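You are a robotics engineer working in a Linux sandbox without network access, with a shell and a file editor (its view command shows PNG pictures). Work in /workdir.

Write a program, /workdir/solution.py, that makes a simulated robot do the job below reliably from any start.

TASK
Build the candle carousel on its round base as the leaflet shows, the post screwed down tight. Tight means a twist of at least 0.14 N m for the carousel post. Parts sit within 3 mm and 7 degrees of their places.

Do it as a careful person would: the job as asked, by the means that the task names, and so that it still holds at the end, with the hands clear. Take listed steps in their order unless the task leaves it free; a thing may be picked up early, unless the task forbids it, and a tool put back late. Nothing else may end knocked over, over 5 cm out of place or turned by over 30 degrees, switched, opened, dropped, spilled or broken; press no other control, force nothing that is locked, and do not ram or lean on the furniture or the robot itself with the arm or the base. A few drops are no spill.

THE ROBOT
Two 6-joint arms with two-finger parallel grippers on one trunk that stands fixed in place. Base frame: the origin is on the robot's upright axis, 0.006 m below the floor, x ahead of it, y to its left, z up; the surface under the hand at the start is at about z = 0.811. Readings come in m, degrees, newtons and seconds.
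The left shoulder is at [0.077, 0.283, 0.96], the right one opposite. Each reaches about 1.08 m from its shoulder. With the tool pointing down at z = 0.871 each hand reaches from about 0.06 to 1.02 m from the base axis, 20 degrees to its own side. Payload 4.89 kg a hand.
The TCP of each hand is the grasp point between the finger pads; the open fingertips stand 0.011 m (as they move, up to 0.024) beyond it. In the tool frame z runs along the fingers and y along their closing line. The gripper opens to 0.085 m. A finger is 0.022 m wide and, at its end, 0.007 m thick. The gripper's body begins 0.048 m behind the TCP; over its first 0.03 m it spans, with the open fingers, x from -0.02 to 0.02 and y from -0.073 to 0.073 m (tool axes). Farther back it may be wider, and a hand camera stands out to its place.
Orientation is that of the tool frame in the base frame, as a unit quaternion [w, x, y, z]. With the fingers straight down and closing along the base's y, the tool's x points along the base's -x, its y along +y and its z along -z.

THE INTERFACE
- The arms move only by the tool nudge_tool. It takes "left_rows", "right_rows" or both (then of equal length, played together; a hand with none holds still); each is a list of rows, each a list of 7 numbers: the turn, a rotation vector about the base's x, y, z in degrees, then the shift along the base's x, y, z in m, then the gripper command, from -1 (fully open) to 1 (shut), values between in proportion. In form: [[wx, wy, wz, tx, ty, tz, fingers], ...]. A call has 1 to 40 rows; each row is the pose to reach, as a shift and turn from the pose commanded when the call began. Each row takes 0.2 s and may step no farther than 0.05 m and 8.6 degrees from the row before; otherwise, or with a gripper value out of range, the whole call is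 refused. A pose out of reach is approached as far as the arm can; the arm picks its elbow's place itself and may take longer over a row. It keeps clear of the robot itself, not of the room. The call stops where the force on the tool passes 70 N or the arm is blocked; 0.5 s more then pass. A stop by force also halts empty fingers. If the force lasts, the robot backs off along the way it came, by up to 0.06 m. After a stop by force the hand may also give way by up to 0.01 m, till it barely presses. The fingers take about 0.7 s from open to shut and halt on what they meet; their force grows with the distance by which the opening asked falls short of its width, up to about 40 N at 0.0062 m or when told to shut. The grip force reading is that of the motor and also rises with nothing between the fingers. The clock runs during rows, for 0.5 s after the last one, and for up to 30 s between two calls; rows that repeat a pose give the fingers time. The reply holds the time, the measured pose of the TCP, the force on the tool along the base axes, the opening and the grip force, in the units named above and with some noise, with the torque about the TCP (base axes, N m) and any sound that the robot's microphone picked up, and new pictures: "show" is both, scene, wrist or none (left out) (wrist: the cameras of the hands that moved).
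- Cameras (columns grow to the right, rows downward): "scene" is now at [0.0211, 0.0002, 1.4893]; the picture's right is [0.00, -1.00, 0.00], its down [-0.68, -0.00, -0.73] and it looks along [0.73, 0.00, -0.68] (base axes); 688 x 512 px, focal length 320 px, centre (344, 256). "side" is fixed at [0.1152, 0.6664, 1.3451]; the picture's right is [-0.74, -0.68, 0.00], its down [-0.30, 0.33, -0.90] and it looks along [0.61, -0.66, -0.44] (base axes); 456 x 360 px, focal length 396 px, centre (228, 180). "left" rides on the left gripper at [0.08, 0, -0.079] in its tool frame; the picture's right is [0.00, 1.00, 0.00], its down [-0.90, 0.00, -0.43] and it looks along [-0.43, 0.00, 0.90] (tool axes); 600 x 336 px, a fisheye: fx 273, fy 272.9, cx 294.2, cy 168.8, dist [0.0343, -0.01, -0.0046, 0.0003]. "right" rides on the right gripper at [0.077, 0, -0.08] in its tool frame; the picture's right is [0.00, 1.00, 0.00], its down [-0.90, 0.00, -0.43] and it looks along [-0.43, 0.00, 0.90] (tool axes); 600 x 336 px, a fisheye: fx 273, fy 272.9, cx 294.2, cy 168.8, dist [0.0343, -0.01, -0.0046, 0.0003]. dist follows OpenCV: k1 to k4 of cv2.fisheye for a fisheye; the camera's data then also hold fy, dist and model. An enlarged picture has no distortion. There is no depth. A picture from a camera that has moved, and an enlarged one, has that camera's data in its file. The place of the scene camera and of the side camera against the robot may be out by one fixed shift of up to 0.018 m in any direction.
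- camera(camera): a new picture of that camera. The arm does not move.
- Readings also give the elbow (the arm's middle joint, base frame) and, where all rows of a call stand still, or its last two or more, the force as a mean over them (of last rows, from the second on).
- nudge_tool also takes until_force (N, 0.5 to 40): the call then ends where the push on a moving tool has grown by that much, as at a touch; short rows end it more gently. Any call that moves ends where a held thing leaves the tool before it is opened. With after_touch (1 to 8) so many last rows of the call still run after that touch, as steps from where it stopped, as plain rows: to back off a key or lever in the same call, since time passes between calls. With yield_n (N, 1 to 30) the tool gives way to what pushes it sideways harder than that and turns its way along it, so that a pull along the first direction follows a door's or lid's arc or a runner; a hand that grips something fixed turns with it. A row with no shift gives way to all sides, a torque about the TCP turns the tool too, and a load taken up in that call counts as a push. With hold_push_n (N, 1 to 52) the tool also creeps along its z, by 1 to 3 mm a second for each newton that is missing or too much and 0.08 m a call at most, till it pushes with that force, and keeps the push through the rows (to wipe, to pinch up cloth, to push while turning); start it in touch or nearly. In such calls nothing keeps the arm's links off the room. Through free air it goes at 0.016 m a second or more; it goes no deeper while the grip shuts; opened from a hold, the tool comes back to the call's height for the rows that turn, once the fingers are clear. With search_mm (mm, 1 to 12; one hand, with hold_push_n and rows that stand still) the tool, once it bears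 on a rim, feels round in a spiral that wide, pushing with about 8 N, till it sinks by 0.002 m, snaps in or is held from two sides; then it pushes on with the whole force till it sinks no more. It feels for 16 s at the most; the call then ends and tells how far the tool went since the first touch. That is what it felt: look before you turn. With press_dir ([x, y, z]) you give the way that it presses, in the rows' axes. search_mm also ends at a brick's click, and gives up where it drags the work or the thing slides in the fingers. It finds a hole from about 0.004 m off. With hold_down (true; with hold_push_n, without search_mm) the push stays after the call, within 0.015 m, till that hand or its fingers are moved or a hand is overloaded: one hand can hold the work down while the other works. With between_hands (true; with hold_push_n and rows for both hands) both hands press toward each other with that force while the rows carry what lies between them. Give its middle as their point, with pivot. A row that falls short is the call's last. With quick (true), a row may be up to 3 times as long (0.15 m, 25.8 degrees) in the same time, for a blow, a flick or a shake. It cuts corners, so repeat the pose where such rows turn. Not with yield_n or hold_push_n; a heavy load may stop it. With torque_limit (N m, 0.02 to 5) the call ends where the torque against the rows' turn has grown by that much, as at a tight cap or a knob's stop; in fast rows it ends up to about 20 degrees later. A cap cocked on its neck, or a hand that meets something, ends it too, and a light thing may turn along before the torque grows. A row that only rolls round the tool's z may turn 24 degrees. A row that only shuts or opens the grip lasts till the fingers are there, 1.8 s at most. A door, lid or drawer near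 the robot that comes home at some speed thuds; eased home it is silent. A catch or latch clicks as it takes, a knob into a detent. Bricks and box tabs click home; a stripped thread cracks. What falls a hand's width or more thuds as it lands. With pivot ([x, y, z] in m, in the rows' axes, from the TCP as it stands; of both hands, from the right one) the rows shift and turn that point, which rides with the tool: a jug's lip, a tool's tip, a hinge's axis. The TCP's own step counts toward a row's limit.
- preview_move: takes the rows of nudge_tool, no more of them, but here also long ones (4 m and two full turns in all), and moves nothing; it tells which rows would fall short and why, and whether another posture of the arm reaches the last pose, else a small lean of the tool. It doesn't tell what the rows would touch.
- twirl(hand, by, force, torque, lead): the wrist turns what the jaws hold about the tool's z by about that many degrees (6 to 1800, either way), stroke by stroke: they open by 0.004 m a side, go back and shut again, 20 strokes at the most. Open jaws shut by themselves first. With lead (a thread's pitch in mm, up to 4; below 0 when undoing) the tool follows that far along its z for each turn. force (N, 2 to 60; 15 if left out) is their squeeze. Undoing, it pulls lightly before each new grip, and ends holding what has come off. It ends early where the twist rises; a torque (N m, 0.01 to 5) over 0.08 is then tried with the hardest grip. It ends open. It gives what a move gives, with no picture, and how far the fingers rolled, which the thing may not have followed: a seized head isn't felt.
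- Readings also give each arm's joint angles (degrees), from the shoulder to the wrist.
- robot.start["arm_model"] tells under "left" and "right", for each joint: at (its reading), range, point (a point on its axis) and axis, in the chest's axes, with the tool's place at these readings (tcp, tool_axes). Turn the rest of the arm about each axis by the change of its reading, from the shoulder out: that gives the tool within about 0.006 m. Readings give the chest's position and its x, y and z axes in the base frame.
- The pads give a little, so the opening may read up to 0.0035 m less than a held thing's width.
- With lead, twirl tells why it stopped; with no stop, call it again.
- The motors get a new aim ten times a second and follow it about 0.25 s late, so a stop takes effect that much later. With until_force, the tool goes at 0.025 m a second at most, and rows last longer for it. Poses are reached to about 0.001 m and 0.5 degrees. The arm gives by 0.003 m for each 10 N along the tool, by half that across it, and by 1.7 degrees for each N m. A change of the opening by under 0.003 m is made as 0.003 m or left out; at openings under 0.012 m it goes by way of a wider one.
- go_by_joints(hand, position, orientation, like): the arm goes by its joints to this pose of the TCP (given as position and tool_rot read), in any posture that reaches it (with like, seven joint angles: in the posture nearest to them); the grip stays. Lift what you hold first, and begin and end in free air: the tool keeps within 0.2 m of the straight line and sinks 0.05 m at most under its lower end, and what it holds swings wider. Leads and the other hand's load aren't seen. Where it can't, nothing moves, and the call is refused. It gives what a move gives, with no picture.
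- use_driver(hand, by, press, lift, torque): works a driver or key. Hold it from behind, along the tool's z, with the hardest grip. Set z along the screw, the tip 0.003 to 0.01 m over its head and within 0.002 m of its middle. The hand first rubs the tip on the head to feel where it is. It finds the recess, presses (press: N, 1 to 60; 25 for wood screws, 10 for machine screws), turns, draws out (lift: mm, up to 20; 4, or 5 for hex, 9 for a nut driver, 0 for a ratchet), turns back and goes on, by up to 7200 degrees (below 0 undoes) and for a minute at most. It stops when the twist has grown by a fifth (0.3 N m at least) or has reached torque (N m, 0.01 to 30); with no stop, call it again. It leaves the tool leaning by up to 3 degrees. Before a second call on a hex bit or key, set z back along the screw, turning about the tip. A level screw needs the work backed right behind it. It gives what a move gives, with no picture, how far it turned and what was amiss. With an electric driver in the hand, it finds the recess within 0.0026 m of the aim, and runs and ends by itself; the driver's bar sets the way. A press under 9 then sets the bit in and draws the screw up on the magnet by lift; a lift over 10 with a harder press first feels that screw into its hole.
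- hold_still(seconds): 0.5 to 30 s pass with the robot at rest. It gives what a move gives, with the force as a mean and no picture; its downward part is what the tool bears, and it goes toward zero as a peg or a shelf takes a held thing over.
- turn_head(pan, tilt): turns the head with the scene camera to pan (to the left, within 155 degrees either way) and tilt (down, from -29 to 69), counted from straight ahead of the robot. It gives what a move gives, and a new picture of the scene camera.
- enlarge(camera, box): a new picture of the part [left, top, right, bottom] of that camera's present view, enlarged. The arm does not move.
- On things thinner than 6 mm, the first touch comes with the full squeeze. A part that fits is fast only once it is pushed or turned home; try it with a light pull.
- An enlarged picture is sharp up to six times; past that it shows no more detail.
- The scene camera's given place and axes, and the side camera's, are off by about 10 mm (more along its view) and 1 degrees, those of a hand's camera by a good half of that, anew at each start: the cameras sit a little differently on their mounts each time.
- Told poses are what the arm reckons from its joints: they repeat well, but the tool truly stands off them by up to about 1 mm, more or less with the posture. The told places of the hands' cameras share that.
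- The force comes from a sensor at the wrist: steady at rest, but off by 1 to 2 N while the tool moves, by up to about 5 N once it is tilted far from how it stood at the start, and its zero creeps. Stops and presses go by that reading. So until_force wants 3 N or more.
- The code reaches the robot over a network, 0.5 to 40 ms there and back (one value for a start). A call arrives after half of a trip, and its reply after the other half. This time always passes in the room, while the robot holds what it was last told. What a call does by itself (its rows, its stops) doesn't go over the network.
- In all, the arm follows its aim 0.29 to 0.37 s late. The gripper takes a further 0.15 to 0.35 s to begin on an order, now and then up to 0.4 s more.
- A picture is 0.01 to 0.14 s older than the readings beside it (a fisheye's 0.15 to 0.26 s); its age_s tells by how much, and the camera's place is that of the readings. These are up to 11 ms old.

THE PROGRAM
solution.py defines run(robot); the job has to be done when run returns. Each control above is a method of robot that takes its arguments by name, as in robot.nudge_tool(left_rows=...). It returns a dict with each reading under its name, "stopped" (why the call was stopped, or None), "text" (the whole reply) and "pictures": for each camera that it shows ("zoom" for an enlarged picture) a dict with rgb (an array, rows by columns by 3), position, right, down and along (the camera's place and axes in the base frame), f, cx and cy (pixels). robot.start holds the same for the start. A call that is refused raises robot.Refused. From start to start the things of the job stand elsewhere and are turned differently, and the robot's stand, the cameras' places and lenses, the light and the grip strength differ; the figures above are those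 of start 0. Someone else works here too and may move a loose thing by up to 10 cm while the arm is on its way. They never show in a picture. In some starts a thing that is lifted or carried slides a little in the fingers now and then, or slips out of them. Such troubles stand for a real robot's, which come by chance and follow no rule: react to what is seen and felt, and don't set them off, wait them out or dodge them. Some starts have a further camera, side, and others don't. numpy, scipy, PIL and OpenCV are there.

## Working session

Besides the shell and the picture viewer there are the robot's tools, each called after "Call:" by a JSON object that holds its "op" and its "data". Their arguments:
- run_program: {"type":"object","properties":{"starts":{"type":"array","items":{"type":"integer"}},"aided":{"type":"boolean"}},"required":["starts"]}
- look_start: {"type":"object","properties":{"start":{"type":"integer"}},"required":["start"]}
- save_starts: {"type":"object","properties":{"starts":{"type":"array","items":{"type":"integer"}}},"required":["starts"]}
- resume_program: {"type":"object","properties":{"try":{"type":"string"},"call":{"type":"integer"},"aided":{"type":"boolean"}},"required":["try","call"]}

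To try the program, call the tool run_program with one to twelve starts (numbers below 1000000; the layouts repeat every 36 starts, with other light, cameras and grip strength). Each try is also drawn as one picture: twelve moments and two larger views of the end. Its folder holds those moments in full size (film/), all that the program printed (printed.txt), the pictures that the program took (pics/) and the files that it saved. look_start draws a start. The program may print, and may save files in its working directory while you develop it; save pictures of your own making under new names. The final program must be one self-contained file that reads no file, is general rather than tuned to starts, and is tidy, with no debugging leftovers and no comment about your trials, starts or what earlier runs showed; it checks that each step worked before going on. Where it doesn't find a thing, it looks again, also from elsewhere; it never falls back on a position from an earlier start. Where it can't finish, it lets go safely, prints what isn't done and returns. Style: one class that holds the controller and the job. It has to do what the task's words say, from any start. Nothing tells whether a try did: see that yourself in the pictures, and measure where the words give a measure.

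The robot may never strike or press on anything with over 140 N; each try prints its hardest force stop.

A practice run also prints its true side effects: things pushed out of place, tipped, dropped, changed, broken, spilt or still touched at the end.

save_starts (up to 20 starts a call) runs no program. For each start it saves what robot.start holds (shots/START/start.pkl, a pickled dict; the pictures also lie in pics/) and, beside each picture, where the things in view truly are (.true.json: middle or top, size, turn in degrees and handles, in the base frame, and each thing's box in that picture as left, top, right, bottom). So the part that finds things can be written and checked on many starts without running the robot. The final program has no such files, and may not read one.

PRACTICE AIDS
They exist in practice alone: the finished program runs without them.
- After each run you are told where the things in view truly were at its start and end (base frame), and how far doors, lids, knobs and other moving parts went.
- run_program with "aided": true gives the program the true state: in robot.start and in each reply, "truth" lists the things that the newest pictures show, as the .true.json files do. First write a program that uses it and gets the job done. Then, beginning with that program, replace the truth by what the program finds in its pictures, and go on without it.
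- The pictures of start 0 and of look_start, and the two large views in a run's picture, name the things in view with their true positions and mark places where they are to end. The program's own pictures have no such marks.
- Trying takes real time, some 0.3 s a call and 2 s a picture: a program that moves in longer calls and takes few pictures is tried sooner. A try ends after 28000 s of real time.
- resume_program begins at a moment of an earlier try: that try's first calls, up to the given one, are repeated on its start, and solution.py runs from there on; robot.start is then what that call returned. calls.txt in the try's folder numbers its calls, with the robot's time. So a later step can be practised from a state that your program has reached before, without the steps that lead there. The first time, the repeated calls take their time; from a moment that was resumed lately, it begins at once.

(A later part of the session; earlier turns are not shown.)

Call:
{"op": "run_program", "data": {"starts": [15,23,24,26,27,28,29,31], "aided": true}}

```text
start 15: the program ran to its end; ended at 1856 s after 691 calls; force stops 0; side effects: none; picture: runs/032_start15/film.png
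truly, at the start (base frame, m): carousel base middle [0.613, -0.03, 0.817], turned -96.0 degrees; carousel platform middle [0.553, -0.4, 0.808], turned 94.0 degrees; toy fir tree middle [0.588, 0.12, 0.829], turned 133.0 degrees; toy fir tree middle [0.858, 0.322, 0.827], turned 83.0 degrees; toy fir tree middle [0.71, 0.186, 0.829], turned -16.0 degrees; carousel sleeve middle [0.818, 0.066, 0.852], turned -96.0 degrees; carousel fan wheel middle [0.566, -0.235, 0.817], turned -1.0 degrees; short red candle middle [0.84, 0.265, 0.841], turned -96.0 degrees; short red candle middle [0.834, 0.215, 0.841], turned -96.0 degrees; short red candle middle [0.829, 0.165, 0.841], turned -96.0 degrees; short red candle middle [0.824, 0.116, 0.841], turned -96.0 degrees; carousel post middle [0.915, 0.268, 0.889], turned -128.0 degrees; tonearm needle middle [0.673, 0.569, 0.902], slid to 0.0001 (shut 0.0, open 0.012); slow waltzes record middle [0.681, 0.374, 0.798], turned -6.0 degrees; candle carousel leaflet middle [0.799, -0.197, 0.93], turned -96.0 degrees; tonearm middle [0.815, 0.552, 0.908], turned to 0.0 degrees (shut 0.0, open 39.0)
truly, at the end (base frame, m): carousel base middle [0.612, -0.026, 0.817], turned -106.0 degrees; carousel platform middle [0.613, -0.026, 0.862], turned 89.0 degrees; toy fir tree middle [0.596, -0.053, 0.887], turned -64.0 degrees; toy fir tree middle [0.643, -0.027, 0.887], turned -119.0 degrees; toy fir tree middle [0.598, 0.002, 0.887], turned -40.0 degrees; carousel sleeve middle [0.612, -0.026, 0.922], turned -61.0 degrees; carousel fan wheel middle [0.664, -0.107, 0.869], turned 1.0 degrees; short red candle middle [0.671, 0.007, 0.859], turned -165.0 degrees; short red candle middle [0.643, -0.084, 0.859], turned 37.0 degrees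; short red candle middle [0.553, -0.059, 0.859], turned -108.0 degrees; short red candle middle [0.58, 0.033, 0.859], turned 55.0 degrees; carousel post middle [0.612, -0.026, 0.914], turned -168.0 degrees; tonearm needle middle [0.673, 0.569, 0.902], slid to 0.0001 (shut 0.0, open 0.012); handset middle [0.673, -0.537, 0.863], turned -97.0 degrees; record player volume knob middle [0.604, 0.594, 0.833], turned to 0.0 degrees (shut 0.0, open 200.0)
truly, parts that move: tonearm needle slides from 0 (shut) to 12 (open) mm: 0.1 at the start, 0.1 to 0.1 on the way, 0.1 at the end; tonearm turns from 0 (shut) to 39 (open) degrees: 0 at the start, 0 to 0 on the way, 0 at the end; record player volume knob turns from 0 (shut) to 200 (open) degrees: 0 at the start, 0 to 0 on the way, 0 at the end; sideboard top right drawer slides from 0 (shut) to 290 (open) mm: 0 at the start, 0 to 0 on the way, 0 at the end; sideboard top left drawer slides from 0 (shut) to 290 (open) mm: 0 at the start, 0 to 0 on the way, 0 at the end; desk phone zero key slides from 0 (shut) to 2 (open) mm: -0 at the start, -0 to -0 on the way, -0 at the end
Trouble: the platform slipped out of the fingers.
Trouble: the tree slipped out of the fingers.
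Trouble: the candle slipped out of the fingers.
Trouble: there is no candle that a hand can take.
Trouble: there is no candle that a hand can take.
Trouble: the fan wheel slipped out of the fingers.
Trouble: there is no fan wheel that a hand can take.
Trouble: there is no fan wheel that a hand can take.
Trouble: there is no fan wheel that a hand can take.
Trouble: there is no fan wheel that a hand can take.
Trouble: there is no fan wheel that a hand can take.
Trouble: there is no fan wheel that a hand can take.
Not done: fit fan wheel 1 of 1; check the carousel
11 built; troubles 12

start 23: the program ran to its end; ended at 594 s after 345 calls; force stops 0; side effects: none; picture: runs/032_start23/film.png
truly, at the start (base frame, m): carousel base middle [0.559, -0.064, 0.83], turned -107.0 degrees; carousel platform middle [0.51, -0.419, 0.82], turned -80.0 degrees; toy fir tree middle [0.644, 0.078, 0.841], turned 28.0 degrees; toy fir tree middle [0.722, 0.04, 0.839], turned -60.0 degrees; toy fir tree middle [0.724, 0.268, 0.841], turned -160.0 degrees; carousel sleeve middle [0.793, 0.005, 0.864], turned -101.0 degrees; carousel fan wheel middle [0.518, -0.252, 0.829], turned -106.0 degrees; short red candle middle [0.831, 0.202, 0.853], turned -101.0 degrees; short red candle middle [0.821, 0.153, 0.853], turned -101.0 degrees; short red candle middle [0.812, 0.103, 0.853], turned -101.0 degrees; short red candle middle [0.803, 0.054, 0.853], turned -101.0 degrees; carousel post middle [0.865, 0.287, 0.902], turned -124.0 degrees; candle carousel leaflet middle [0.736, -0.264, 0.942], turned -102.0 degrees; handset middle [0.568, -0.566, 0.875], turned -103.0 degrees; harbor songs record middle [0.627, 0.144, 0.81], turned 18.0 degrees; desk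 phone middle [0.561, -0.63, 0.853], turned -102.0 degrees
truly, at the end (base frame, m): carousel base middle [0.562, -0.066, 0.83], turned -116.0 degrees; carousel platform middle [0.562, -0.066, 0.875], turned 4.0 degrees; toy fir tree middle [0.575, 0.03, 0.821], turned -92.0 degrees; toy fir tree middle [0.565, -0.097, 0.9], turned 9.0 degrees; toy fir tree middle [0.535, -0.052, 0.9], turned 171.0 degrees; carousel sleeve middle [0.793, 0.005, 0.864], turned -101.0 degrees; carousel fan wheel middle [0.518, -0.252, 0.829], turned -106.0 degrees; short red candle middle [0.831, 0.202, 0.853], turned -101.0 degrees; short red candle middle [0.821, 0.153, 0.853], turned -101.0 degrees; short red candle middle [0.812, 0.103, 0.853], turned -101.0 degrees; short red candle middle [0.803, 0.054, 0.853], turned -101.0 degrees; carousel post middle [0.562, -0.066, 0.926], turned -168.0 degrees; handset middle [0.568, -0.566, 0.875], turned -103.0 degrees; tonearm needle middle [0.681, 0.534, 0.914], slid to 0.0001 (shut 0.0, open 0.012); desk phone zero key middle [0.512, -0.655, 0.848], slid to -0.0 (shut 0.0, open 0.002); record player volume knob middle [0.615, 0.566, 0.845], turned to 0.0 degrees (shut 0.0, open 200.0)
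truly, parts that move: tonearm needle slides from 0 (shut) to 12 (open) mm: 0.1 at the start, 0.1 to 0.1 on the way, 0.1 at the end; record player volume knob turns from 0 (shut) to 200 (open) degrees: 0 at the start, 0 to 0 on the way, 0 at the end; desk phone zero key slides from 0 (shut) to 2 (open) mm: -0 at the start, -0 to -0 on the way, -0 at the end; sideboard top right drawer slides from 0 (shut) to 290 (open) mm: 0 at the start, 0 to 0 on the way, 0 at the end; tonearm turns from 0 (shut) to 39 (open) degrees: 0 at the start, 0 to 0 on the way, 0 at the end; desk phone nine key slides from 0 (shut) to 2 (open) mm: -0 at the start, -0 to -0 on the way, -0 at the end; sideboard top left drawer slides from 0 (shut) to 290 (open) mm: 0 at the start, 0 to 0 on the way, 0 at the end; record player platter turns from 0 (shut) to 360 (open) degrees: -0 at the start, -0 to -0 on the way, -0 at the end
Trouble: the tree slipped out of the fingers.
Trouble: there is no tree that a hand can take.
Trouble: there is no tree that a hand can take.
Trouble: there is no tree that a hand can take.
Trouble: there is no tree that a hand can take.
Trouble: there is no tree that a hand can take.
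Trouble: there is no tree that a hand can take.
Trouble: there is no tree that a hand can take.
Not done: fit tree 3 of 3; fit sleeve 1 of 1; fit candle 1 of 4; fit candle 2 of 4; fit candle 3 of 4; fit candle 4 of 4; fit fan wheel 1 of 1; check the carousel
5 built; troubles 8

start 24: the program ran to its end; ended at 202 s after 165 calls; force stops 0; side effects: none; picture: runs/032_start24/film.png
truly, at the start (base frame, m): carousel base middle [0.504, 0.328, 0.826], turned -157.0 degrees; carousel platform middle [0.621, -0.193, 0.815], turned 39.0 degrees; toy fir tree middle [0.633, 0.115, 0.834], turned 107.0 degrees; toy fir tree middle [0.619, 0.193, 0.834], turned 82.0 degrees; toy fir tree middle [0.617, 0.373, 0.836], turned 30.0 degrees; carousel sleeve middle [0.783, 0.325, 0.859], turned -79.0 degrees; carousel fan wheel middle [0.611, -0.027, 0.824], turned -69.0 degrees; short red candle middle [0.744, 0.522, 0.848], turned -79.0 degrees; short red candle middle [0.754, 0.473, 0.848], turned -79.0 degrees; short red candle middle [0.764, 0.424, 0.848], turned -79.0 degrees; short red candle middle [0.774, 0.375, 0.848], turned -79.0 degrees; carousel post middle [0.658, 0.563, 0.896], turned -88.0 degrees; slow waltzes record middle [0.484, 0.56, 0.805], turned 14.0 degrees; candle carousel leaflet middle [0.81, 0.025, 0.937], turned -78.0 degrees; tonearm middle [0.547, 0.774, 0.915], turned to 0.0 degrees (shut 0.0, open 39.0); candle block middle [0.764, 0.424, 0.816], turned -79.0 degrees
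truly, at the end (base frame, m): carousel base middle [0.504, 0.328, 0.826], turned -157.0 degrees; carousel platform middle [0.621, -0.193, 0.815], turned 39.0 degrees; toy fir tree middle [0.633, 0.115, 0.834], turned 107.0 degrees; toy fir tree middle [0.619, 0.193, 0.834], turned 82.0 degrees; toy fir tree middle [0.617, 0.373, 0.836], turned 30.0 degrees; carousel sleeve middle [0.783, 0.325, 0.859], turned -79.0 degrees; carousel fan wheel middle [0.611, -0.027, 0.824], turned -69.0 degrees; short red candle middle [0.744, 0.522, 0.848], turned -79.0 degrees; short red candle middle [0.754, 0.473, 0.848], turned -79.0 degrees; short red candle middle [0.764, 0.424, 0.848], turned -79.0 degrees; short red candle middle [0.774, 0.375, 0.848], turned -79.0 degrees; carousel post middle [0.658, 0.563, 0.896], turned -88.0 degrees; tonearm needle middle [0.407, 0.74, 0.909], slid to 0.0001 (shut 0.0, open 0.012); slow waltzes record middle [0.484, 0.56, 0.805], turned 14.0 degrees; harbor songs record middle [0.542, 0.358, 0.805], turned 48.0 degrees
truly, parts that move: tonearm turns from 0 (shut) to 39 (open) degrees: 0 at the start, 0 to 0 on the way, 0 at the end; tonearm needle slides from 0 (shut) to 12 (open) mm: 0.1 at the start, 0.1 to 0.1 on the way, 0.1 at the end; sideboard top right drawer slides from 0 (shut) to 290 (open) mm: 0 at the start, 0 to 0 on the way, 0 at the end
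Trouble: the right camera has no place to look from.
Trouble: the right camera has no place to look from.
Trouble: the right camera has no place to look from.
Trouble: the right camera has no place to look from.
Trouble: the right camera has no place to look from.
Trouble: the right camera has no place to look from.
Trouble: the right camera has no place to look from.
Not done: find the parts; fit post 1 of 1; screw the post down; tighten the post; fit platform 1 of 1; fit tree 1 of 3; fit tree 2 of 3; fit tree 3 of 3; fit sleeve 1 of 1; fit candle 1 of 4; fit candle 2 of 4; fit candle 3 of 4; fit candle 4 of 4; fit fan wheel 1 of 1; check the carousel
1 built; troubles 7

start 26: the program ran to its end; ended at 1098 s after 623 calls; force stops 0; side effects: none; picture: runs/032_start26/film.png
truly, at the start (base frame, m): carousel base middle [0.566, 0.048, 0.832], turned 26.0 degrees; carousel platform middle [0.526, -0.473, 0.82], turned -22.0 degrees; toy fir tree middle [0.604, -0.191, 0.839], turned 16.0 degrees; toy fir tree middle [0.825, 0.18, 0.839], turned -95.0 degrees; toy fir tree middle [0.798, 0.039, 0.839], turned -178.0 degrees; carousel sleeve middle [0.861, -0.014, 0.864], turned -95.0 degrees; carousel fan wheel middle [0.552, -0.298, 0.829], turned -99.0 degrees; short red candle middle [0.878, 0.186, 0.853], turned -95.0 degrees; short red candle middle [0.874, 0.136, 0.853], turned -95.0 degrees; short red candle middle [0.87, 0.086, 0.853], turned -95.0 degrees; short red candle middle [0.865, 0.036, 0.853], turned -95.0 degrees; carousel post middle [0.78, 0.262, 0.902], turned -111.0 degrees; candle carousel leaflet middle [0.78, -0.341, 0.942], turned -96.0 degrees; slow waltzes record middle [0.656, 0.296, 0.81], turned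 -7.0 degrees; tonearm needle middle [0.649, 0.491, 0.914], slid to 0.0001 (shut 0.0, open 0.012); harbor songs record middle [0.632, 0.097, 0.811], turned 23.0 degrees
truly, at the end (base frame, m): carousel base middle [0.563, 0.052, 0.832], turned 0.0 degrees; carousel platform middle [0.564, 0.052, 0.877], turned 74.0 degrees; toy fir tree middle [0.593, 0.043, 0.902], turned 160.0 degrees; toy fir tree middle [0.556, 0.082, 0.902], turned -155.0 degrees; toy fir tree middle [0.541, 0.031, 0.901], turned -169.0 degrees; carousel sleeve middle [0.563, 0.052, 0.937], turned -71.0 degrees; carousel fan wheel middle [0.563, 0.052, 1.025], turned -116.0 degrees; short red candle middle [0.61, 0.003, 0.873], turned 70.0 degrees; short red candle middle [0.515, 0.004, 0.873], turned -146.0 degrees; short red candle middle [0.516, 0.099, 0.873], turned -81.0 degrees; short red candle middle [0.611, 0.098, 0.874], turned 180.0 degrees; carousel post middle [0.563, 0.051, 0.928], turned -149.0 degrees; tonearm needle middle [0.649, 0.491, 0.914], slid to 0.0001 (shut 0.0, open 0.012); record player volume knob middle [0.581, 0.517, 0.845], turned to 0.0 degrees (shut 0.0, open 200.0); record player speed switch middle [0.594, 0.595, 0.842], turned to -0.0 degrees (shut 0.0, open 50.0); handset middle [0.64, -0.615, 0.875], turned -97.0 degrees
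truly, parts that move: tonearm needle slides from 0 (shut) to 12 (open) mm: 0.1 at the start, 0.1 to 0.1 on the way, 0.1 at the end; record player volume knob turns from 0 (shut) to 200 (open) degrees: 0 at the start, 0 to 0 on the way, 0 at the end; record player speed switch turns from 0 (shut) to 50 (open) degrees: -0 at the start, -0 to -0 on the way, -0 at the end; sideboard top right drawer slides from 0 (shut) to 290 (open) mm: 0 at the start, 0 to 0 on the way, 0 at the end; sideboard top left drawer slides from 0 (shut) to 290 (open) mm: 0 at the start, 0 to 0 on the way, 0 at the end; tonearm turns from 0 (shut) to 39 (open) degrees: 0 at the start, 0 to 0 on the way, 0 at the end; desk phone zero key slides from 0 (shut) to 2 (open) mm: -0 at the start, -0 to -0 on the way, -0 at the end
Trouble: the candle slipped out of the fingers.
Trouble: the candle slipped out of the fingers.
Trouble: the candle slipped out of the fingers.
Trouble: the fan wheel slipped out of the fingers.
The carousel is built.
12 built; troubles 4

start 27: the program ran to its end; ended at 674 s after 460 calls; force stops 0; side effects: cc tree2 on the floor; cc tree3 on the floor; picture: runs/032_start27/film.png
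truly, at the start (base frame, m): carousel base middle [0.54, 0.208, 0.825], turned 88.0 degrees; carousel platform middle [0.66, -0.254, 0.813], turned 60.0 degrees; toy fir tree middle [0.617, 0.469, 0.832], turned 116.0 degrees; toy fir tree middle [0.671, 0.09, 0.832], turned 55.0 degrees; toy fir tree middle [0.53, 0.357, 0.834], turned -179.0 degrees; carousel sleeve middle [0.809, 0.267, 0.857], turned -68.0 degrees; carousel fan wheel middle [0.572, -0.059, 0.822], turned -96.0 degrees; short red candle middle [0.736, 0.453, 0.846], turned -68.0 degrees; short red candle middle [0.754, 0.406, 0.846], turned -68.0 degrees; short red candle middle [0.773, 0.36, 0.846], turned -68.0 degrees; short red candle middle [0.791, 0.313, 0.846], turned -68.0 degrees; carousel post middle [0.652, 0.532, 0.895], turned -51.0 degrees; candle carousel leaflet middle [0.848, -0.044, 0.935], turned -78.0 degrees; tonearm middle [0.575, 0.736, 0.914], turned to 0.0 degrees (shut 0.0, open 39.0); slow waltzes record middle [0.509, 0.523, 0.803], turned 14.0 degrees; tonearm needle middle [0.434, 0.703, 0.907], slid to 0.0001 (shut 0.0, open 0.012)
truly, at the end (base frame, m): carousel base middle [0.54, 0.209, 0.825], turned 66.0 degrees; carousel platform middle [0.54, 0.209, 0.869], turned 112.0 degrees; toy fir tree middle [0.569, 0.22, 0.895], turned 110.0 degrees; toy fir tree middle [0.147, 0.915, 0.009], turned 105.0 degrees; toy fir tree middle [0.451, 0.34, 0.009], turned -161.0 degrees; carousel sleeve middle [0.809, 0.267, 0.857], turned -68.0 degrees; carousel fan wheel middle [0.572, -0.059, 0.822], turned -96.0 degrees; short red candle middle [0.736, 0.453, 0.846], turned -68.0 degrees; short red candle middle [0.754, 0.406, 0.846], turned -68.0 degrees; short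 red candle middle [0.773, 0.36, 0.846], turned -68.0 degrees; short red candle middle [0.791, 0.313, 0.846], turned -68.0 degrees; carousel post middle [0.539, 0.207, 0.921], turned -148.0 degrees; tonearm needle middle [0.434, 0.703, 0.907], slid to 0.0001 (shut 0.0, open 0.012); slow waltzes record middle [0.509, 0.523, 0.803], turned 14.0 degrees; tonearm middle [0.575, 0.736, 0.914], turned to 0.0 degrees (shut 0.0, open 39.0); record player volume knob middle [0.361, 0.704, 0.838], turned to 0.0 degrees (shut 0.0, open 200.0)
truly, parts that move: tonearm turns from 0 (shut) to 39 (open) degrees: 0 at the start, 0 to 0 on the way, 0 at the end; tonearm needle slides from 0 (shut) to 12 (open) mm: 0.1 at the start, 0.1 to 0.1 on the way, 0.1 at the end; record player volume knob turns from 0 (shut) to 200 (open) degrees: 0 at the start, 0 to 0 on the way, 0 at the end; sideboard top right drawer slides from 0 (shut) to 290 (open) mm: 0 at the start, 0 to 0 on the way, 0 at the end; sideboard top left drawer slides from 0 (shut) to 290 (open) mm: 0 at the start, 0 to 0 on the way, 0 at the end; desk phone zero key slides from 0 (shut) to 2 (open) mm: -0 at the start, -0 to -0 on the way, -0 at the end; desk phone nine key slides from 0 (shut) to 2 (open) mm: -0 at the start, -0 to -0 on the way, -0 at the end
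Trouble: the post slipped out of the fingers.
Trouble: the tree slipped out of the fingers.
Trouble: the tree slipped out of the fingers.
Trouble: there is no tree that a hand can take.
Trouble: there is no tree that a hand can take.
Trouble: there is no tree that a hand can take.
Trouble: there is no tree that a hand can take.
Trouble: there is no tree that a hand can take.
Trouble: there is no tree that a hand can take.
Not done: fit tree 2 of 3; fit tree 3 of 3; fit sleeve 1 of 1; fit candle 1 of 4; fit candle 2 of 4; fit candle 3 of 4; fit candle 4 of 4; fit fan wheel 1 of 1; check the carousel
4 built; troubles 9

start 28: the program ran to its end; ended at 1212 s after 691 calls; force stops 0; side effects: none; picture: runs/032_start28/film.png
truly, at the start (base frame, m): carousel base middle [0.672, 0.044, 0.83], turned -179.0 degrees; carousel platform middle [0.593, -0.409, 0.821], turned 58.0 degrees; toy fir tree middle [0.775, 0.391, 0.841], turned -100.0 degrees; toy fir tree middle [0.651, 0.162, 0.842], turned 1.0 degrees; toy fir tree middle [0.779, 0.286, 0.84], turned 175.0 degrees; carousel sleeve middle [0.869, 0.108, 0.865], turned -96.0 degrees; carousel fan wheel middle [0.667, -0.176, 0.83], turned 1.0 degrees; short red candle middle [0.89, 0.307, 0.854], turned -96.0 degrees; short red candle middle [0.885, 0.257, 0.854], turned -96.0 degrees; short red candle middle [0.88, 0.207, 0.854], turned -96.0 degrees; short red candle middle [0.875, 0.158, 0.854], turned -96.0 degrees; carousel post middle [0.892, 0.419, 0.902], turned -68.0 degrees; slow waltzes record middle [0.708, 0.452, 0.811], turned -6.0 degrees; tonearm needle middle [0.668, 0.626, 0.915], slid to 0.0001 (shut 0.0, open 0.012); harbor songs record middle [0.687,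 0.216, 0.811], turned 31.0 degrees; tonearm middle [0.811, 0.626, 0.921], turned to 0.0 degrees (shut 0.0, open 39.0)
truly, at the end (base frame, m): carousel base middle [0.671, 0.046, 0.83], turned 172.0 degrees; carousel platform middle [0.671, 0.046, 0.875], turned 39.0 degrees; toy fir tree middle [0.691, 0.022, 0.9], turned 69.0 degrees; toy fir tree middle [0.64, 0.042, 0.9], turned -159.0 degrees; toy fir tree middle [0.682, 0.076, 0.9], turned 97.0 degrees; carousel sleeve middle [0.671, 0.046, 0.935], turned 72.0 degrees; carousel fan wheel middle [0.671, 0.046, 1.023], turned 36.0 degrees; short red candle middle [0.711, -0.008, 0.872], turned -12.0 degrees; short red candle middle [0.63, 0.1, 0.872], turned -127.0 degrees; short red candle middle [0.617, 0.006, 0.872], turned -102.0 degrees; short red candle middle [0.725, 0.085, 0.872], turned 114.0 degrees; carousel post middle [0.671, 0.046, 0.927], turned -97.0 degrees; tonearm needle middle [0.668, 0.626, 0.915], slid to 0.0001 (shut 0.0, open 0.012); record player volume knob middle [0.596, 0.643, 0.846], turned to 0.0 degrees (shut 0.0, open 200.0)
truly, parts that move: tonearm needle slides from 0 (shut) to 12 (open) mm: 0.1 at the start, 0.1 to 0.1 on the way, 0.1 at the end; tonearm turns from 0 (shut) to 39 (open) degrees: 0 at the start, 0 to 0 on the way, 0 at the end; record player volume knob turns from 0 (shut) to 200 (open) degrees: 0 at the start, 0 to 0 on the way, 0 at the end; sideboard top right drawer slides from 0 (shut) to 290 (open) mm: 0 at the start, 0 to 0 on the way, 0 at the end; sideboard top left drawer slides from 0 (shut) to 290 (open) mm: 0 at the start, 0 to 0 on the way, 0 at the end; desk phone zero key slides from 0 (shut) to 2 (open) mm: -0 at the start, -0 to -0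 on the way, -0 at the end
Trouble: the tree slipped out of the fingers.
Trouble: the tree slipped out of the fingers.
Trouble: the tree cannot be seated as it is held.
Trouble: the tree cannot be seated as it is held.
Trouble: the sleeve slipped out of the fingers.
Trouble: the fan wheel slipped out of the fingers.
The carousel is built.
12 built; troubles 6

start 29: the program ran to its end; ended at 1090 s after 598 calls; force stops 0; side effects: none; picture: runs/032_start29/film.png
truly, at the start (base frame, m): carousel base middle [0.594, -0.045, 0.829], turned 101.0 degrees; carousel platform middle [0.629, -0.441, 0.819], turned 89.0 degrees; toy fir tree middle [0.723, 0.158, 0.838], turned 166.0 degrees; toy fir tree middle [0.608, 0.196, 0.84], turned 38.0 degrees; toy fir tree middle [0.589, 0.132, 0.84], turned 19.0 degrees; carousel sleeve middle [0.784, 0.028, 0.863], turned -97.0 degrees; carousel fan wheel middle [0.608, -0.249, 0.828], turned -80.0 degrees; short red candle middle [0.81, 0.226, 0.852], turned -97.0 degrees; short red candle middle [0.803, 0.176, 0.852], turned -97.0 degrees; short red candle middle [0.797, 0.127, 0.852], turned -97.0 degrees; short red candle middle [0.79, 0.077, 0.852], turned -97.0 degrees; carousel post middle [0.84, 0.292, 0.901], turned -80.0 degrees; slow waltzes record middle [0.613, 0.335, 0.809], turned 0.0 degrees; tonearm needle middle [0.582, 0.527, 0.913], slid to 0.0001 (shut 0.0, open 0.012); harbor songs record middle [0.614, 0.135, 0.809], turned 30.0 degrees; tonearm middle [0.726, 0.526, 0.92], turned to 0.0 degrees (shut 0.0, open 39.0)
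truly, at the end (base frame, m): carousel base middle [0.594, -0.048, 0.829], turned 98.0 degrees; carousel platform middle [0.594, -0.048, 0.873], turned 113.0 degrees; toy fir tree middle [0.569, -0.03, 0.898], turned 139.0 degrees; toy fir tree middle [0.622, -0.037, 0.898], turned -83.0 degrees; toy fir tree middle [0.59, -0.079, 0.898], turned 14.0 degrees; carousel sleeve middle [0.593, -0.048, 0.933], turned 19.0 degrees; carousel fan wheel middle [0.594, -0.048, 1.021], turned -36.0 degrees; short red candle middle [0.54, -0.008, 0.87], turned -126.0 degrees; short red candle middle [0.634, 0.006, 0.87], turned -179.0 degrees; short red candle middle [0.648, -0.089, 0.87], turned -32.0 degrees; short red candle middle [0.553, -0.102, 0.87], turned -71.0 degrees; carousel post middle [0.594, -0.048, 0.925], turned -105.0 degrees; tonearm needle middle [0.582, 0.527, 0.913], slid to 0.0001 (shut 0.0, open 0.012); record player volume knob middle [0.511, 0.544, 0.844], turned to 0.0 degrees (shut 0.0, open 200.0); record player speed switch middle [0.515, 0.624, 0.841], turned to -0.0 degrees (shut 0.0, open 50.0); tonearm middle [0.726, 0.526, 0.92], turned to 0.0 degrees (shut 0.0, open 39.0)
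truly, parts that move: tonearm needle slides from 0 (shut) to 12 (open) mm: 0.1 at the start, 0.1 to 0.1 on the way, 0.1 at the end; tonearm turns from 0 (shut) to 39 (open) degrees: 0 at the start, 0 to 0 on the way, 0 at the end; record player volume knob turns from 0 (shut) to 200 (open) degrees: 0 at the start, 0 to 0 on the way, 0 at the end; record player speed switch turns from 0 (shut) to 50 (open) degrees: -0 at the start, -0 to -0 on the way, -0 at the end; sideboard top right drawer slides from 0 (shut) to 290 (open) mm: 0 at the start, 0 to 0 on the way, 0 at the end; desk phone zero key slides from 0 (shut) to 2 (open) mm: -0 at the start, -0 to -0 on the way, -0 at the end; desk phone nine key slides from 0 (shut) to 2 (open) mm: -0 at the start, -0 to -0 on the way, -0 at the end; sideboard top left drawer slides from 0 (shut) to 290 (open) mm: 0 at the start, 0 to 0 on the way, 0 at the end
Trouble: the platform slipped out of the fingers.
Trouble: the sleeve slipped out of the fingers.
Trouble: the sleeve cannot be seated as it is held.
Trouble: the fan wheel is not where it was.
The carousel is built.
12 built; troubles 4

start 31: the program ran to its end; ended at 743 s after 478 calls; force stops 0; side effects: cc tree1 on the floor; picture: runs/032_start31/film.png
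truly, at the start (base frame, m): carousel base middle [0.586, 0.132, 0.818], turned -73.0 degrees; carousel platform middle [0.634, -0.215, 0.809], turned 25.0 degrees; toy fir tree middle [0.563, 0.404, 0.83], turned 133.0 degrees; toy fir tree middle [0.596, 0.313, 0.83], turned -72.0 degrees; toy fir tree middle [0.672, 0.475, 0.828], turned -8.0 degrees; carousel sleeve middle [0.769, 0.314, 0.853], turned -76.0 degrees; carousel fan wheel middle [0.626, -0.056, 0.818], turned -67.0 degrees; short red candle middle [0.722, 0.509, 0.842], turned -76.0 degrees; short red candle middle [0.734, 0.46, 0.842], turned -76.0 degrees; short red candle middle [0.745, 0.411, 0.842], turned -76.0 degrees; short red candle middle [0.757, 0.363, 0.842], turned -76.0 degrees; carousel post middle [0.657, 0.537, 0.89], turned -67.0 degrees; slow waltzes record middle [0.5, 0.537, 0.799], turned 14.0 degrees; tonearm needle middle [0.424, 0.717, 0.902], slid to 0.0001 (shut 0.0, open 0.012); tonearm middle [0.564, 0.751, 0.909], turned to 0.0 degrees (shut 0.0, open 39.0); candle carousel leaflet middle [0.842, -0.026, 0.93], turned -78.0 degrees
truly, at the end (base frame, m): carousel base middle [0.584, 0.133, 0.818], turned -91.0 degrees; carousel platform middle [0.584, 0.133, 0.863], turned 55.0 degrees; toy fir tree middle [0.317, -0.403, 0.004], turned -76.0 degrees; toy fir tree middle [0.587, 0.165, 0.888], turned -143.0 degrees; toy fir tree middle [0.556, 0.12, 0.888], turned -162.0 degrees; carousel sleeve middle [0.769, 0.314, 0.853], turned -76.0 degrees; carousel fan wheel middle [0.626, -0.056, 0.818], turned -67.0 degrees; short red candle middle [0.722, 0.509, 0.842], turned -76.0 degrees; short red candle middle [0.734, 0.46, 0.842], turned -76.0 degrees; short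 red candle middle [0.745, 0.411, 0.842], turned -76.0 degrees; short red candle middle [0.757, 0.363, 0.842], turned -76.0 degrees; carousel post middle [0.584, 0.133, 0.914], turned -131.0 degrees; tonearm needle middle [0.424, 0.717, 0.902], slid to 0.0001 (shut 0.0, open 0.012); slow waltzes record middle [0.5, 0.537, 0.799], turned 14.0 degrees; harbor songs record middle [0.548, 0.343, 0.799], turned 44.0 degrees; tonearm middle [0.564, 0.751, 0.909], turned to 0.0 degrees (shut 0.0, open 39.0)
truly, parts that move: tonearm needle slides from 0 (shut) to 12 (open) mm: 0.1 at the start, 0.1 to 0.1 on the way, 0.1 at the end; tonearm turns from 0 (shut) to 39 (open) degrees: 0 at the start, 0 to 0 on the way, 0 at the end; sideboard top right drawer slides from 0 (shut) to 290 (open) mm: 0 at the start, 0 to 0 on the way, 0 at the end; desk phone zero key slides from 0 (shut) to 2 (open) mm: -0 at the start, -0 to -0 on the way, -0 at the end; sideboard top left drawer slides from 0 (shut) to 290 (open) mm: 0 at the start, 0 to 0 on the way, 0 at the end; desk phone nine key slides from 0 (shut) to 2 (open) mm: -0 at the start, -0 to -0 on the way, -0 at the end
Trouble: the tree slipped out of the fingers.
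Trouble: the tree slipped out of the fingers.
Trouble: there is no tree that a hand can take.
Trouble: there is no tree that a hand can take.
Trouble: there is no tree that a hand can take.
Trouble: there is no tree that a hand can take.
Trouble: there is no tree that a hand can take.
Trouble: there is no tree that a hand can take.
Trouble: there is no tree that a hand can take.
Not done: fit tree 3 of 3; fit sleeve 1 of 1; fit candle 1 of 4; fit candle 2 of 4; fit candle 3 of 4; fit candle 4 of 4; fit fan wheel 1 of 1; check the carousel
5 built; troubles 9
```

```bash
cd /workdir && grep -H "DROP" runs/032_*/log.txt | sed 's/runs.032_//; s/.log.txt//' | cut -c1-215; echo; for r in $(grep -l "slipped out" runs/01*/log.txt runs/02[0-3]*/log.txt); do echo $r; grep -B4 -A16 "slipped out" $r | grep "clasp\|route\|TROUBLE\|det 0.[4-9]" | cut -c1-140 | head -8; done; cat dev/dry.py; ls shots | tr '\n' ' '
```

```text
start15: 348.7 c181 DROP platform from [ 554.7 -203.   955.5] t[ 1.7 -0.5] y26 -> [([0.548, -0.297, 0.825], 4)]
start15: 552.0 c292 DROP tree from [693.6  91.5 872.9] t[-4.6 -5.3] y-74 -> [([0.595, -0.052, 0.887], 0), ([0.715, 0.143, 0.829], 0), ([0.599, 0.002, 0.887], 0)]
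start15: 707.7 c387 DROP candle from [687.3  13.  937.3] t[0.8 0.4] y6 -> [([0.84, 0.265, 0.841], 0), ([0.834, 0.215, 0.841], 0), ([0.829, 0.165, 0.841], 0), ([0.694, 0.143, 0.807], 90)]
start15: 979.0 c569 DROP fan wheel from [ 605.   -61.8 1046.4] t[-0.1 -0.2] y20 -> [([0.664, -0.107, 0.869], 74)]
start23: 475.1 c244 DROP tree from [634.8  60.5 864.3] t[ 3.7 -5.3] y-16 -> [([0.575, 0.03, 0.821], 103), ([0.565, -0.097, 0.9], 0), ([0.724, 0.268, 0.841], 0)]
start26: 612.4 c338 DROP candle from [810.6 206.2 912.4] t[ 0.1 -0.3] y-0 -> [([0.879, 0.186, 0.853], 0), ([0.874, 0.136, 0.853], 0), ([0.87, 0.086, 0.853], 0), ([0.865, 0.036, 0.853], 0)]
start26: 716.1 c400 DROP candle from [741.8 122.1 867.3] t[ 1.7 -4.8] y-34 -> [([0.611, 0.003, 0.873], 0), ([0.793, 0.128, 0.848], 0), ([0.87, 0.086, 0.853], 0), ([0.865, 0.036, 0.853], 0)]
start26: 806.9 c460 DROP candle from [850.4  88.5 863.1] t[ 0.9 -1. ] y-6 -> [([0.61, 0.002, 0.874], 1), ([0.515, 0.002, 0.872], 1), ([0.87, 0.085, 0.854], 0), ([0.865, 0.036, 0.853], 0)]
start26: 963.3 c560 DROP fan wheel from [ 553.2 -258.6 1061.3] t[0.4 0.1] y39 -> [([0.552, -0.298, 0.829], 0)]
start27:  98.8 c67 DROP post from [612.7 424.7 904.3] t[ 1.1 -0.4] y-12 -> [([0.641, 0.503, 0.895], 0)]
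start27: 431.6 c225 DROP tree from [524.1 181.2 893.6] t[ 0.2 -1.3] y7 -> [([0.617, 0.469, 0.832], 0), ([0.189, 0.962, 0.009], 103), ([0.532, 0.357, 0.834], 0)]
start27: 534.8 c303 DROP tree from [532.6 358.2 848.6] t[0.2 0.1] y0 -> [([0.569, 0.21, 0.894], 1), ([0.147, 0.915, 0.009], 103), ([0.531, 0.358, 0.835], 1)]
start28: 451.8 c235 DROP tree from [602.3 107.3 910.5] t[2.8 0.8] y5 -> [([0.775, 0.391, 0.841], 11), ([0.581, 0.176, 0.822], 103), ([0.779, 0.286, 0.84], 0)]
start28: 540.4 c288 DROP tree from [664.3 184.7 884.9] t[ 5.2 -3.9] y25 -> [([0.629, 0.204, 0.824], 103), ([0.581, 0.176, 0.822], 103), ([0.681, 0.075, 0.9], 0)]
start28: 776.5 c433 DROP sleeve from [ 802.1  133.6 1001.2] t[ 0.2 -0.2] y0 -> [([0.794, 0.143, 0.818], 90)]
start28:1125.0 c646 DROP fan wheel from [ 668.1 -101.1 1059.8] t[0.7 0. ] y10 -> [([0.666, -0.184, 0.83], 0)]
start29: 344.9 c182 DROP platform from [ 585.7 -280.2  938.6] t[3.1 1.9] y96 -> [([0.601, -0.365, 0.819], 0)]
start29: 604.1 c334 DROP sleeve from [737.   52.5 962.8] t[0.1 0. ] y0 -> [([0.709, 0.042, 0.816], 90)]
start31: 405.3 c206 DROP tree from [493.5 232.4 986.3] t[3.6 5.1] y16 -> [([0.255, -0.358, 0.004], 103), ([0.597, 0.313, 0.83], 0), ([0.672, 0.475, 0.828], 0)]
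start31: 522.1 c288 DROP tree from [514.6 188.5 882.6] t[-0.3 -0.2] y-16 -> [([0.317, -0.403, 0.004], 103), ([0.587, 0.165, 0.888], 0), ([0.532, 0.239, 0.809], 103)]

runs/020_start50/log.txt
 504.0 c267    route left [693. 286. 892.] lean 46@-95 cam@85 legs 1 room 38 cpu 0.1
 518.5 c273   clasp left w 25.9 of 26.8 28.5 [-1.0, 1.0, 0.4]
 519.9 c274 TROUBLE Trouble: the tree slipped out of the fingers.
 523.9 c277    route left [ 400.  450. 1200.] lean 0@-90 cam@180 legs 1 room 38 cpu 0.1
 528.5 c284      fit o045 tree [698.8 373.2 826.3] t[ -4.4 -78. ] y79 share 0.73 col 0.95 det 0.44
 532.6 c285    route left [692. 286. 892.] lean 46@-95 cam@-95 legs 1 room 38 cpu 0.1
 544.7 c291   clasp left w 25.9 of 26.8 29.2 [-1.2, 0.4, 0.5]
 546.6 c292    route left [557.   5. 924.] lean 55@-149 cam@31 legs 3 room 10 cpu 0.2
runs/021_start61/log.txt
 351.2 c189   clasp right w 17.6 of 18.0 39.9 [0.2, -0.1, -0.6]
 353.0 c190    route right [ 695.   65. 1069.] lean 38@-126 cam@-125 legs 3 room 20 cpu 0.2
 355.3 c191    route right [ 692.   73. 1069.] lean 38@174 cam@175 legs 2 room 20 cpu 0.1
 358.5 c192 TROUBLE Trouble: the platform slipped out of the fingers.
 362.4 c195    route right [ 400. -450. 1200.] lean 0@-90 cam@180 legs 1 room 38 cpu 0.1
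 366.5 c201      fit o067 platform [ 720.2 -226.3  808.9] t[-0.1  0. ] y40 share 0.88 col 0.95 det 0.52
 374.2 c202    route right [ 670. -254.  905.] lean 38@-151 cam@-151 legs 1 room 38 cpu 0.1
 385.6 c208   clasp right w 16.8 of 18.0 39.3 [-0.4, -0.5, -0.4]
"""dry run of the planner with perfect perception"""
import sys,time,pickle
sys.path.insert(0,'/workdir/dev')
exec(''.join(open('/workdir/src/'+f).read() for f in ('a_geom.py','b_vision.py','c_job.py')))
from ls2 import truth
np.set_printoptions(precision=2,suppress=True,linewidth=200)
NAMES={'carousel base':'base','carousel platform':'platform','toy fir tree':'tree','carousel sleeve':'sleeve','carousel fan wheel':'fan wheel','short red candle':'candle','carousel post':'post'}
class Rob:
    Refused=KeyError
class Dry(CarouselBuilder):
    def __init__(s,n,lay=None):
        r=Rob(); r.start=dict(pickle.load(open(f'/workdir/shots/{n}/start.pkl','rb'))); super().__init__(r); s.T={h:s.parking(h) for h in HANDS}; s.W=dict(s.opening); s.out=[]; s.minroom=1
        T=truth(n); s.table=[t for t in T if 'fan' in t['name']][0]['foot_top_z'][0]; rng=np.random.default_rng(n)
        for t in T:
            if t['name'] in NAMES:
                k=NAMES[t['name']]; b=body(k,frame(t['centre'])@spin(t['yaw']*DEG)@frame(turn=(0,t['tilt']*DEG,0))@rise(-t['size'][2]/2))
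                (s.built if k=='base' else s.loose).append(b)
        c=sorted([p.pose[:3,3] for p in s.loose if p.kind=='candle'],key=lambda p:p[1]); yaw=bearing(c[-1]-c[0])-np.pi/2
        rack=frame((*np.mean(c,0)[:2],s.table))@spin(yaw)
        for p in s.loose: s.furniture+=holder_of(p)
        L=[t for t in T if 'leaflet' in t['name']]
        s.furniture+=[body('leaflet',frame((*L[0]['centre'][:2],s.table))@spin((L[0]['yaw']+90)*DEG)@frame((-.096,0,0)) if L else rack@frame((-.095,-.45,0))),body('record player',rack@frame((-.31,.235,0))),body('phone',rack@frame((-.07,-.86,0)))]
        places = [middle_of(part) * (1, 1, 0) + s.table * UP for part in s.parts()]
        s.plain_spots = np.vstack([np.linspace(places[0], place, 30) for place in places]); s.done=1; s.lay=lay; s.rng=rng
    def tool(s,h): return s.T[h] if hasattr(s,'T') else super().tool(h)
    def width(s,h): return s.W[h]
    def play(s,h,poses,**k):
        for p in poses:
            if posture(h,p) is None: s.out.append('UNREACH'); break
        if poses: s.T[h]=poses[-1]
        s.W[h]=s.opening[h] or s.W[h]*bool(s.load[h])
        if s.load[h]: s.load[h].pose=s.T[h]@s.load[h].in_hand
        s.readings['stopped']=None
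        return True
    def clasp(s,h,g): s.opening[h]=0; s.W[h]=g.width
    def call(s,c,**k): return {'stopped':'x'}
    def find_carousel(s,c): return True
    def find_again(s,h,p): return True
    def compare(s,h,o,*a):
        if o=='scene' and s.out[-1]!='SCENE': s.out.append('SCENE')
    def lower(s,h,place,entry): s.move(h,s.over(h,place,0)); return 0
    def stroke(s,h,g): return np.ones(3)
    def inspect(s): s.park()
    def take_stock(s,w): s.park()
    def travel(s,h,g):
        s.last=1; super().travel(h,g)
        if s.last<0.004: s.out.append('room%.0f'%(s.last*1000))
    def best_route(s,h,g):
        r=super().best_route(h,g); s.last=r[1]; return r
    def set_down(s,h):
        p=s.load[h]; super().set_down(h); p.pose=rise(s.table-skin_of([p])[:,2].min())@p.pose; s.out.append('SETDOWN%s t%.0f'%(p.pose[:2,3]-s.built[0].pose[:2,3],tilt_of(p)/DEG))
    def perform(s,task):
        if s.lay and task.name.startswith('fit '+s.lay):
            k=task.kinds[0]; s.lay=None; p=[p for p in s.loose if p.kind==k][0]; a=middle_of(p); b=middle_of(s.built[0]); tilt,hgt=LYING[k][0]; cloud=s.obstacles([p])
            while 1:
                q=a+(b-a)*s.rng.random()+s.rng.normal(0,.03,3); p.pose=frame((*q[:2],s.table))@spin(s.rng.random()*7)@frame(hgt*MM*UP,(0,tilt*DEG,0))
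                if gap_to(p,cloud,.05)>.002 and length((middle_of(p)-b)[:2])>.09: break
        super().perform(task)
    def plan(s,k):
        p=super().plan(k); s.out.append('%s%s%.0f:%.1f'%(k[:2],p.hand[0].upper(),angle_between(-p.grip.pose[:3,2],UP)/DEG,p.cost)); return p
def one(a):
    global print
    n,lay=a; d=Dry(n,lay); pr=print; print=lambda *a:d.out.append('\n     '+' '.join(a)[:60]) if 'built' not in a[0] and '\n     '+' '.join(a)[:60] not in d.out else 0
    t=time.time(); d.build(); print=pr
    out=[o for o in d.out if not(':' in o and o[0]!='\n' and float(o.split(':')[1])<3)]
    return f'{n} {time.time()-t:.0f}s '+' '.join(out)
if __name__=='__main__':
    import multiprocessing as mp
    lay=sys.argv[1] if sys.argv[1]!='-' else None
    with mp.Pool(2) as P:
        for r in P.imap(one,[(int(n),lay) for n in sys.argv[2:] or range(36)]): print(r,flush=True)
0 1 10 11 12 13 14 15 16 17 18 19 2 20 21 22 23 24 25 26 27 28 29 3 30 31 32 33 34 35 4 5 6 7 8 9 
```

```bash
cd /workdir && grep -A45 "c303 DROP" runs/032_start27/log.txt | grep -v "share 0.[012]" | cut -c1-170 | head -40; echo; grep -B12 -A12 "fan wheel is not where" runs/032_start29/log.txt | cut -c1-150 | grep -v "base \["; grep "fan wheel" runs/032_start29/log.txt | head -3 | cut -c1-150
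```

```text
 534.8 c303 DROP tree from [532.6 358.2 848.6] t[0.2 0.1] y0 -> [([0.569, 0.21, 0.894], 1), ([0.147, 0.915, 0.009], 103), ([0.531, 0.358, 0.835], 1)]
 534.8 c303    route left [519. 175. 924.] lean 31@-135 cam@-137 legs 3 room 12 cpu 0.1
 537.6 c304    ! nudge_tool stopped in row 12 (left hand): the held thing left the tool; the commanded pose is now the measured one []
 537.6 c304    route left [522. 173. 924.] lean 31@-106 cam@-106 legs 1 room 14 cpu 0.0
 540.0 c305    ! nudge_tool None ['heard: thud']
 540.0 c305 TROUBLE Trouble: the tree slipped out of the fingers.
 543.9 c308 STOCK ['tree']
 543.9 c308    route left [ 400.  450. 1200.] lean 0@-90 cam@180 legs 2 room 30 cpu 0.1
 548.1 c312      fit o111 base [539.6 210.  803.9] t[-0.2 -1.2] y67 share 0.83 col 0.83
 548.1 c315      fit o114 tree [588.5 231.9 827.9] t[-0.1 -0. ] y0 share 0.31 col 0.86 det 0.17
 548.1 c315      fit o115 tree [586.4 228.  827.8] t[2.9 5.7] y-0 share 0.40 col 0.86 det 0.17
 551.7 c316    route left [ 660.  122. 1171.] lean 10@-0 cam@180 legs 1 room 38 cpu 0.1
 555.0 c320    route left [ 660.  422. 1171.] lean 10@-0 cam@180 legs 1 room 38 cpu 0.0
 558.3 c324    route right [ 650. -118. 1184.] lean 10@-0 cam@180 legs 1 room 38 cpu 0.1
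 562.1 c328    route right [ 650. -418. 1184.] lean 10@-0 cam@180 legs 1 room 38 cpu 0.0
 565.2 c332 STOCK done cpu 3.1 {'tree': 2} [('leaflet', '[753.6 -62.2 803.9] t[0. 0.] y12', 0.85), ('record player', '[379.5 622.9 803.9] t[0. 0.] y13', 0.65), ('phone', 
 565.2 c332 STEP 6 fit tree 2 of 3
 565.2 c332 TROUBLE Trouble: there is no tree that a hand can take.
 565.2 c333 STOCK ['tree']
 565.2 c333    route left [ 660.  122. 1171.] lean 10@-0 cam@180 legs 1 room 38 cpu 0.1
 568.3 c336      fit o124 base [539.4 209.7 804.8] t[-0.2 -1.2] y67 share 0.80 col 0.94
 568.3 c338    route left [ 660.  422. 1171.] lean 10@-0 cam@180 legs 1 room 38 cpu 0.1
 572.1 c342    route right [ 650. -118. 1184.] lean 10@-0 cam@180 legs 1 room 38 cpu 0.1
 575.3 c346    route right [ 650. -418. 1184.] lean 10@-0 cam@180 legs 1 room 38 cpu 0.1
 578.4 c350    route left [ 400.  450. 1200.] lean 0@-90 cam@180 legs 1 room 38 cpu 0.0
 581.2 c351    route right [ 400. -450. 1200.] lean 0@-90 cam@180 legs 1 room 38 cpu 0.0

 954.7 c539   LOWER candle bears at 16.6 [-0.3 -0.9 16.6] t[-0.2  0.4] y-37 [0.5, 2.0, 0.4] True
 964.7 c546   LOWER candle bears at 0.2 [-0.2  0.3  0.2] t[-0.1  0. ] y-37 [0.5, 1.2, 2.0] True
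 968.4 c550      fit o196 candle [540.1  -8.6 830.8] t[ 0.1 -0. ] y-28 share 0.75 col 0.90 slack [ 0.2 -0.1  0.2]
 968.4 c550   COMPARE candle FREE off [ 0.3  0.  -0.5] t[ 0.1 -0.1] y-37 inhand change [ 0.   0.2 -0.3] t[0.3 0. ] y0
 968.4 c550 STEP 13 fit fan wheel 1 of 1
 968.4 c550 PLAN fan wheel right cost 0.31 take [ 610. -249.  853.] lean 0@41 cam@-169 cpu 0.3
 971.4 c551    route right [ 610. -249.  933.] lean 0@41 cam@-169 legs 1 room 38 cpu 0.0
 973.9 c553      fit o197 fan wheel [ 607.4 -238.8  809.6] t[-0.2  0.2] y15 share 0.08 col 0.43
 973.9 c553      fit o198 fan wheel [ 629.5 -219.4  810.4] t[ 11.5 -12.5] y10 share 0.11 col 0.70
 973.9 c553      fit o199 fan wheel [ 590.4 -237.5  827. ] t[ 3.2 -4. ] y17 share 0.11 col 0.43
 973.9 c553 TROUBLE Trouble: the fan wheel is not where it was.
 973.9 c554 STOCK ['fan wheel']
 973.9 c554    route left [ 400.  450. 1200.] lean 0@-90 cam@180 legs 1 room 38 cpu 0.1
1007.7 c555    route right [ 400. -450. 1200.] lean 0@-90 cam@180 legs 1 room 38 cpu 0.1
1010.8 c560      fit o201 fan wheel [ 594.2  -46.7 1000.2] t[ 1.7 -1. ] y4 share 0.11 col 0.16
1010.8 c561      fit o202 fan wheel [ 618.4 -208.6  806.2] t[0.1 0. ] y39 share 0.83 col 0.91 det 0.64
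1010.8 c561 STOCK done cpu 16.1 {} [('leaflet', '[ 711.5 -240.6  807.1] t[0. 0.] y0', 0.86), ('record player', '[514.5 463.4 807.1] t[0. 0.] y-0', 0.6
1010.8 c561 STEP 13 fit fan wheel 1 of 1
1010.8 c561 PLAN fan wheel right cost 0.31 take [ 619. -209.  854.] lean 0@20 cam@-175 cpu 0.3
1010.8 c561    route right [ 619. -208.  934.] lean 0@20 cam@-175 legs 1 room 38 cpu 0.1
1030.6 c563      fit o203 fan wheel [ 618.1 -208.4  808.5] t[0.1 0.1] y39 share 0.81 col 0.88
1038.7 c567   clasp right w 17.5 of 17.8 27.1 [-0.9, 0.1, 0.9]
   7.5 c10      fit o003 fan wheel [ 611.5 -247.3  808.9] t[-0.5 -0.8] y9 share 0.78 col 0.89 det 0.63
  67.1 c47      fit o034 fan wheel [ 609.8 -249.2  805.9] t[0.1 0.1] y10 share 0.80 col 0.89 det 0.66
 968.4 c550 STEP 13 fit fan wheel 1 of 1
```

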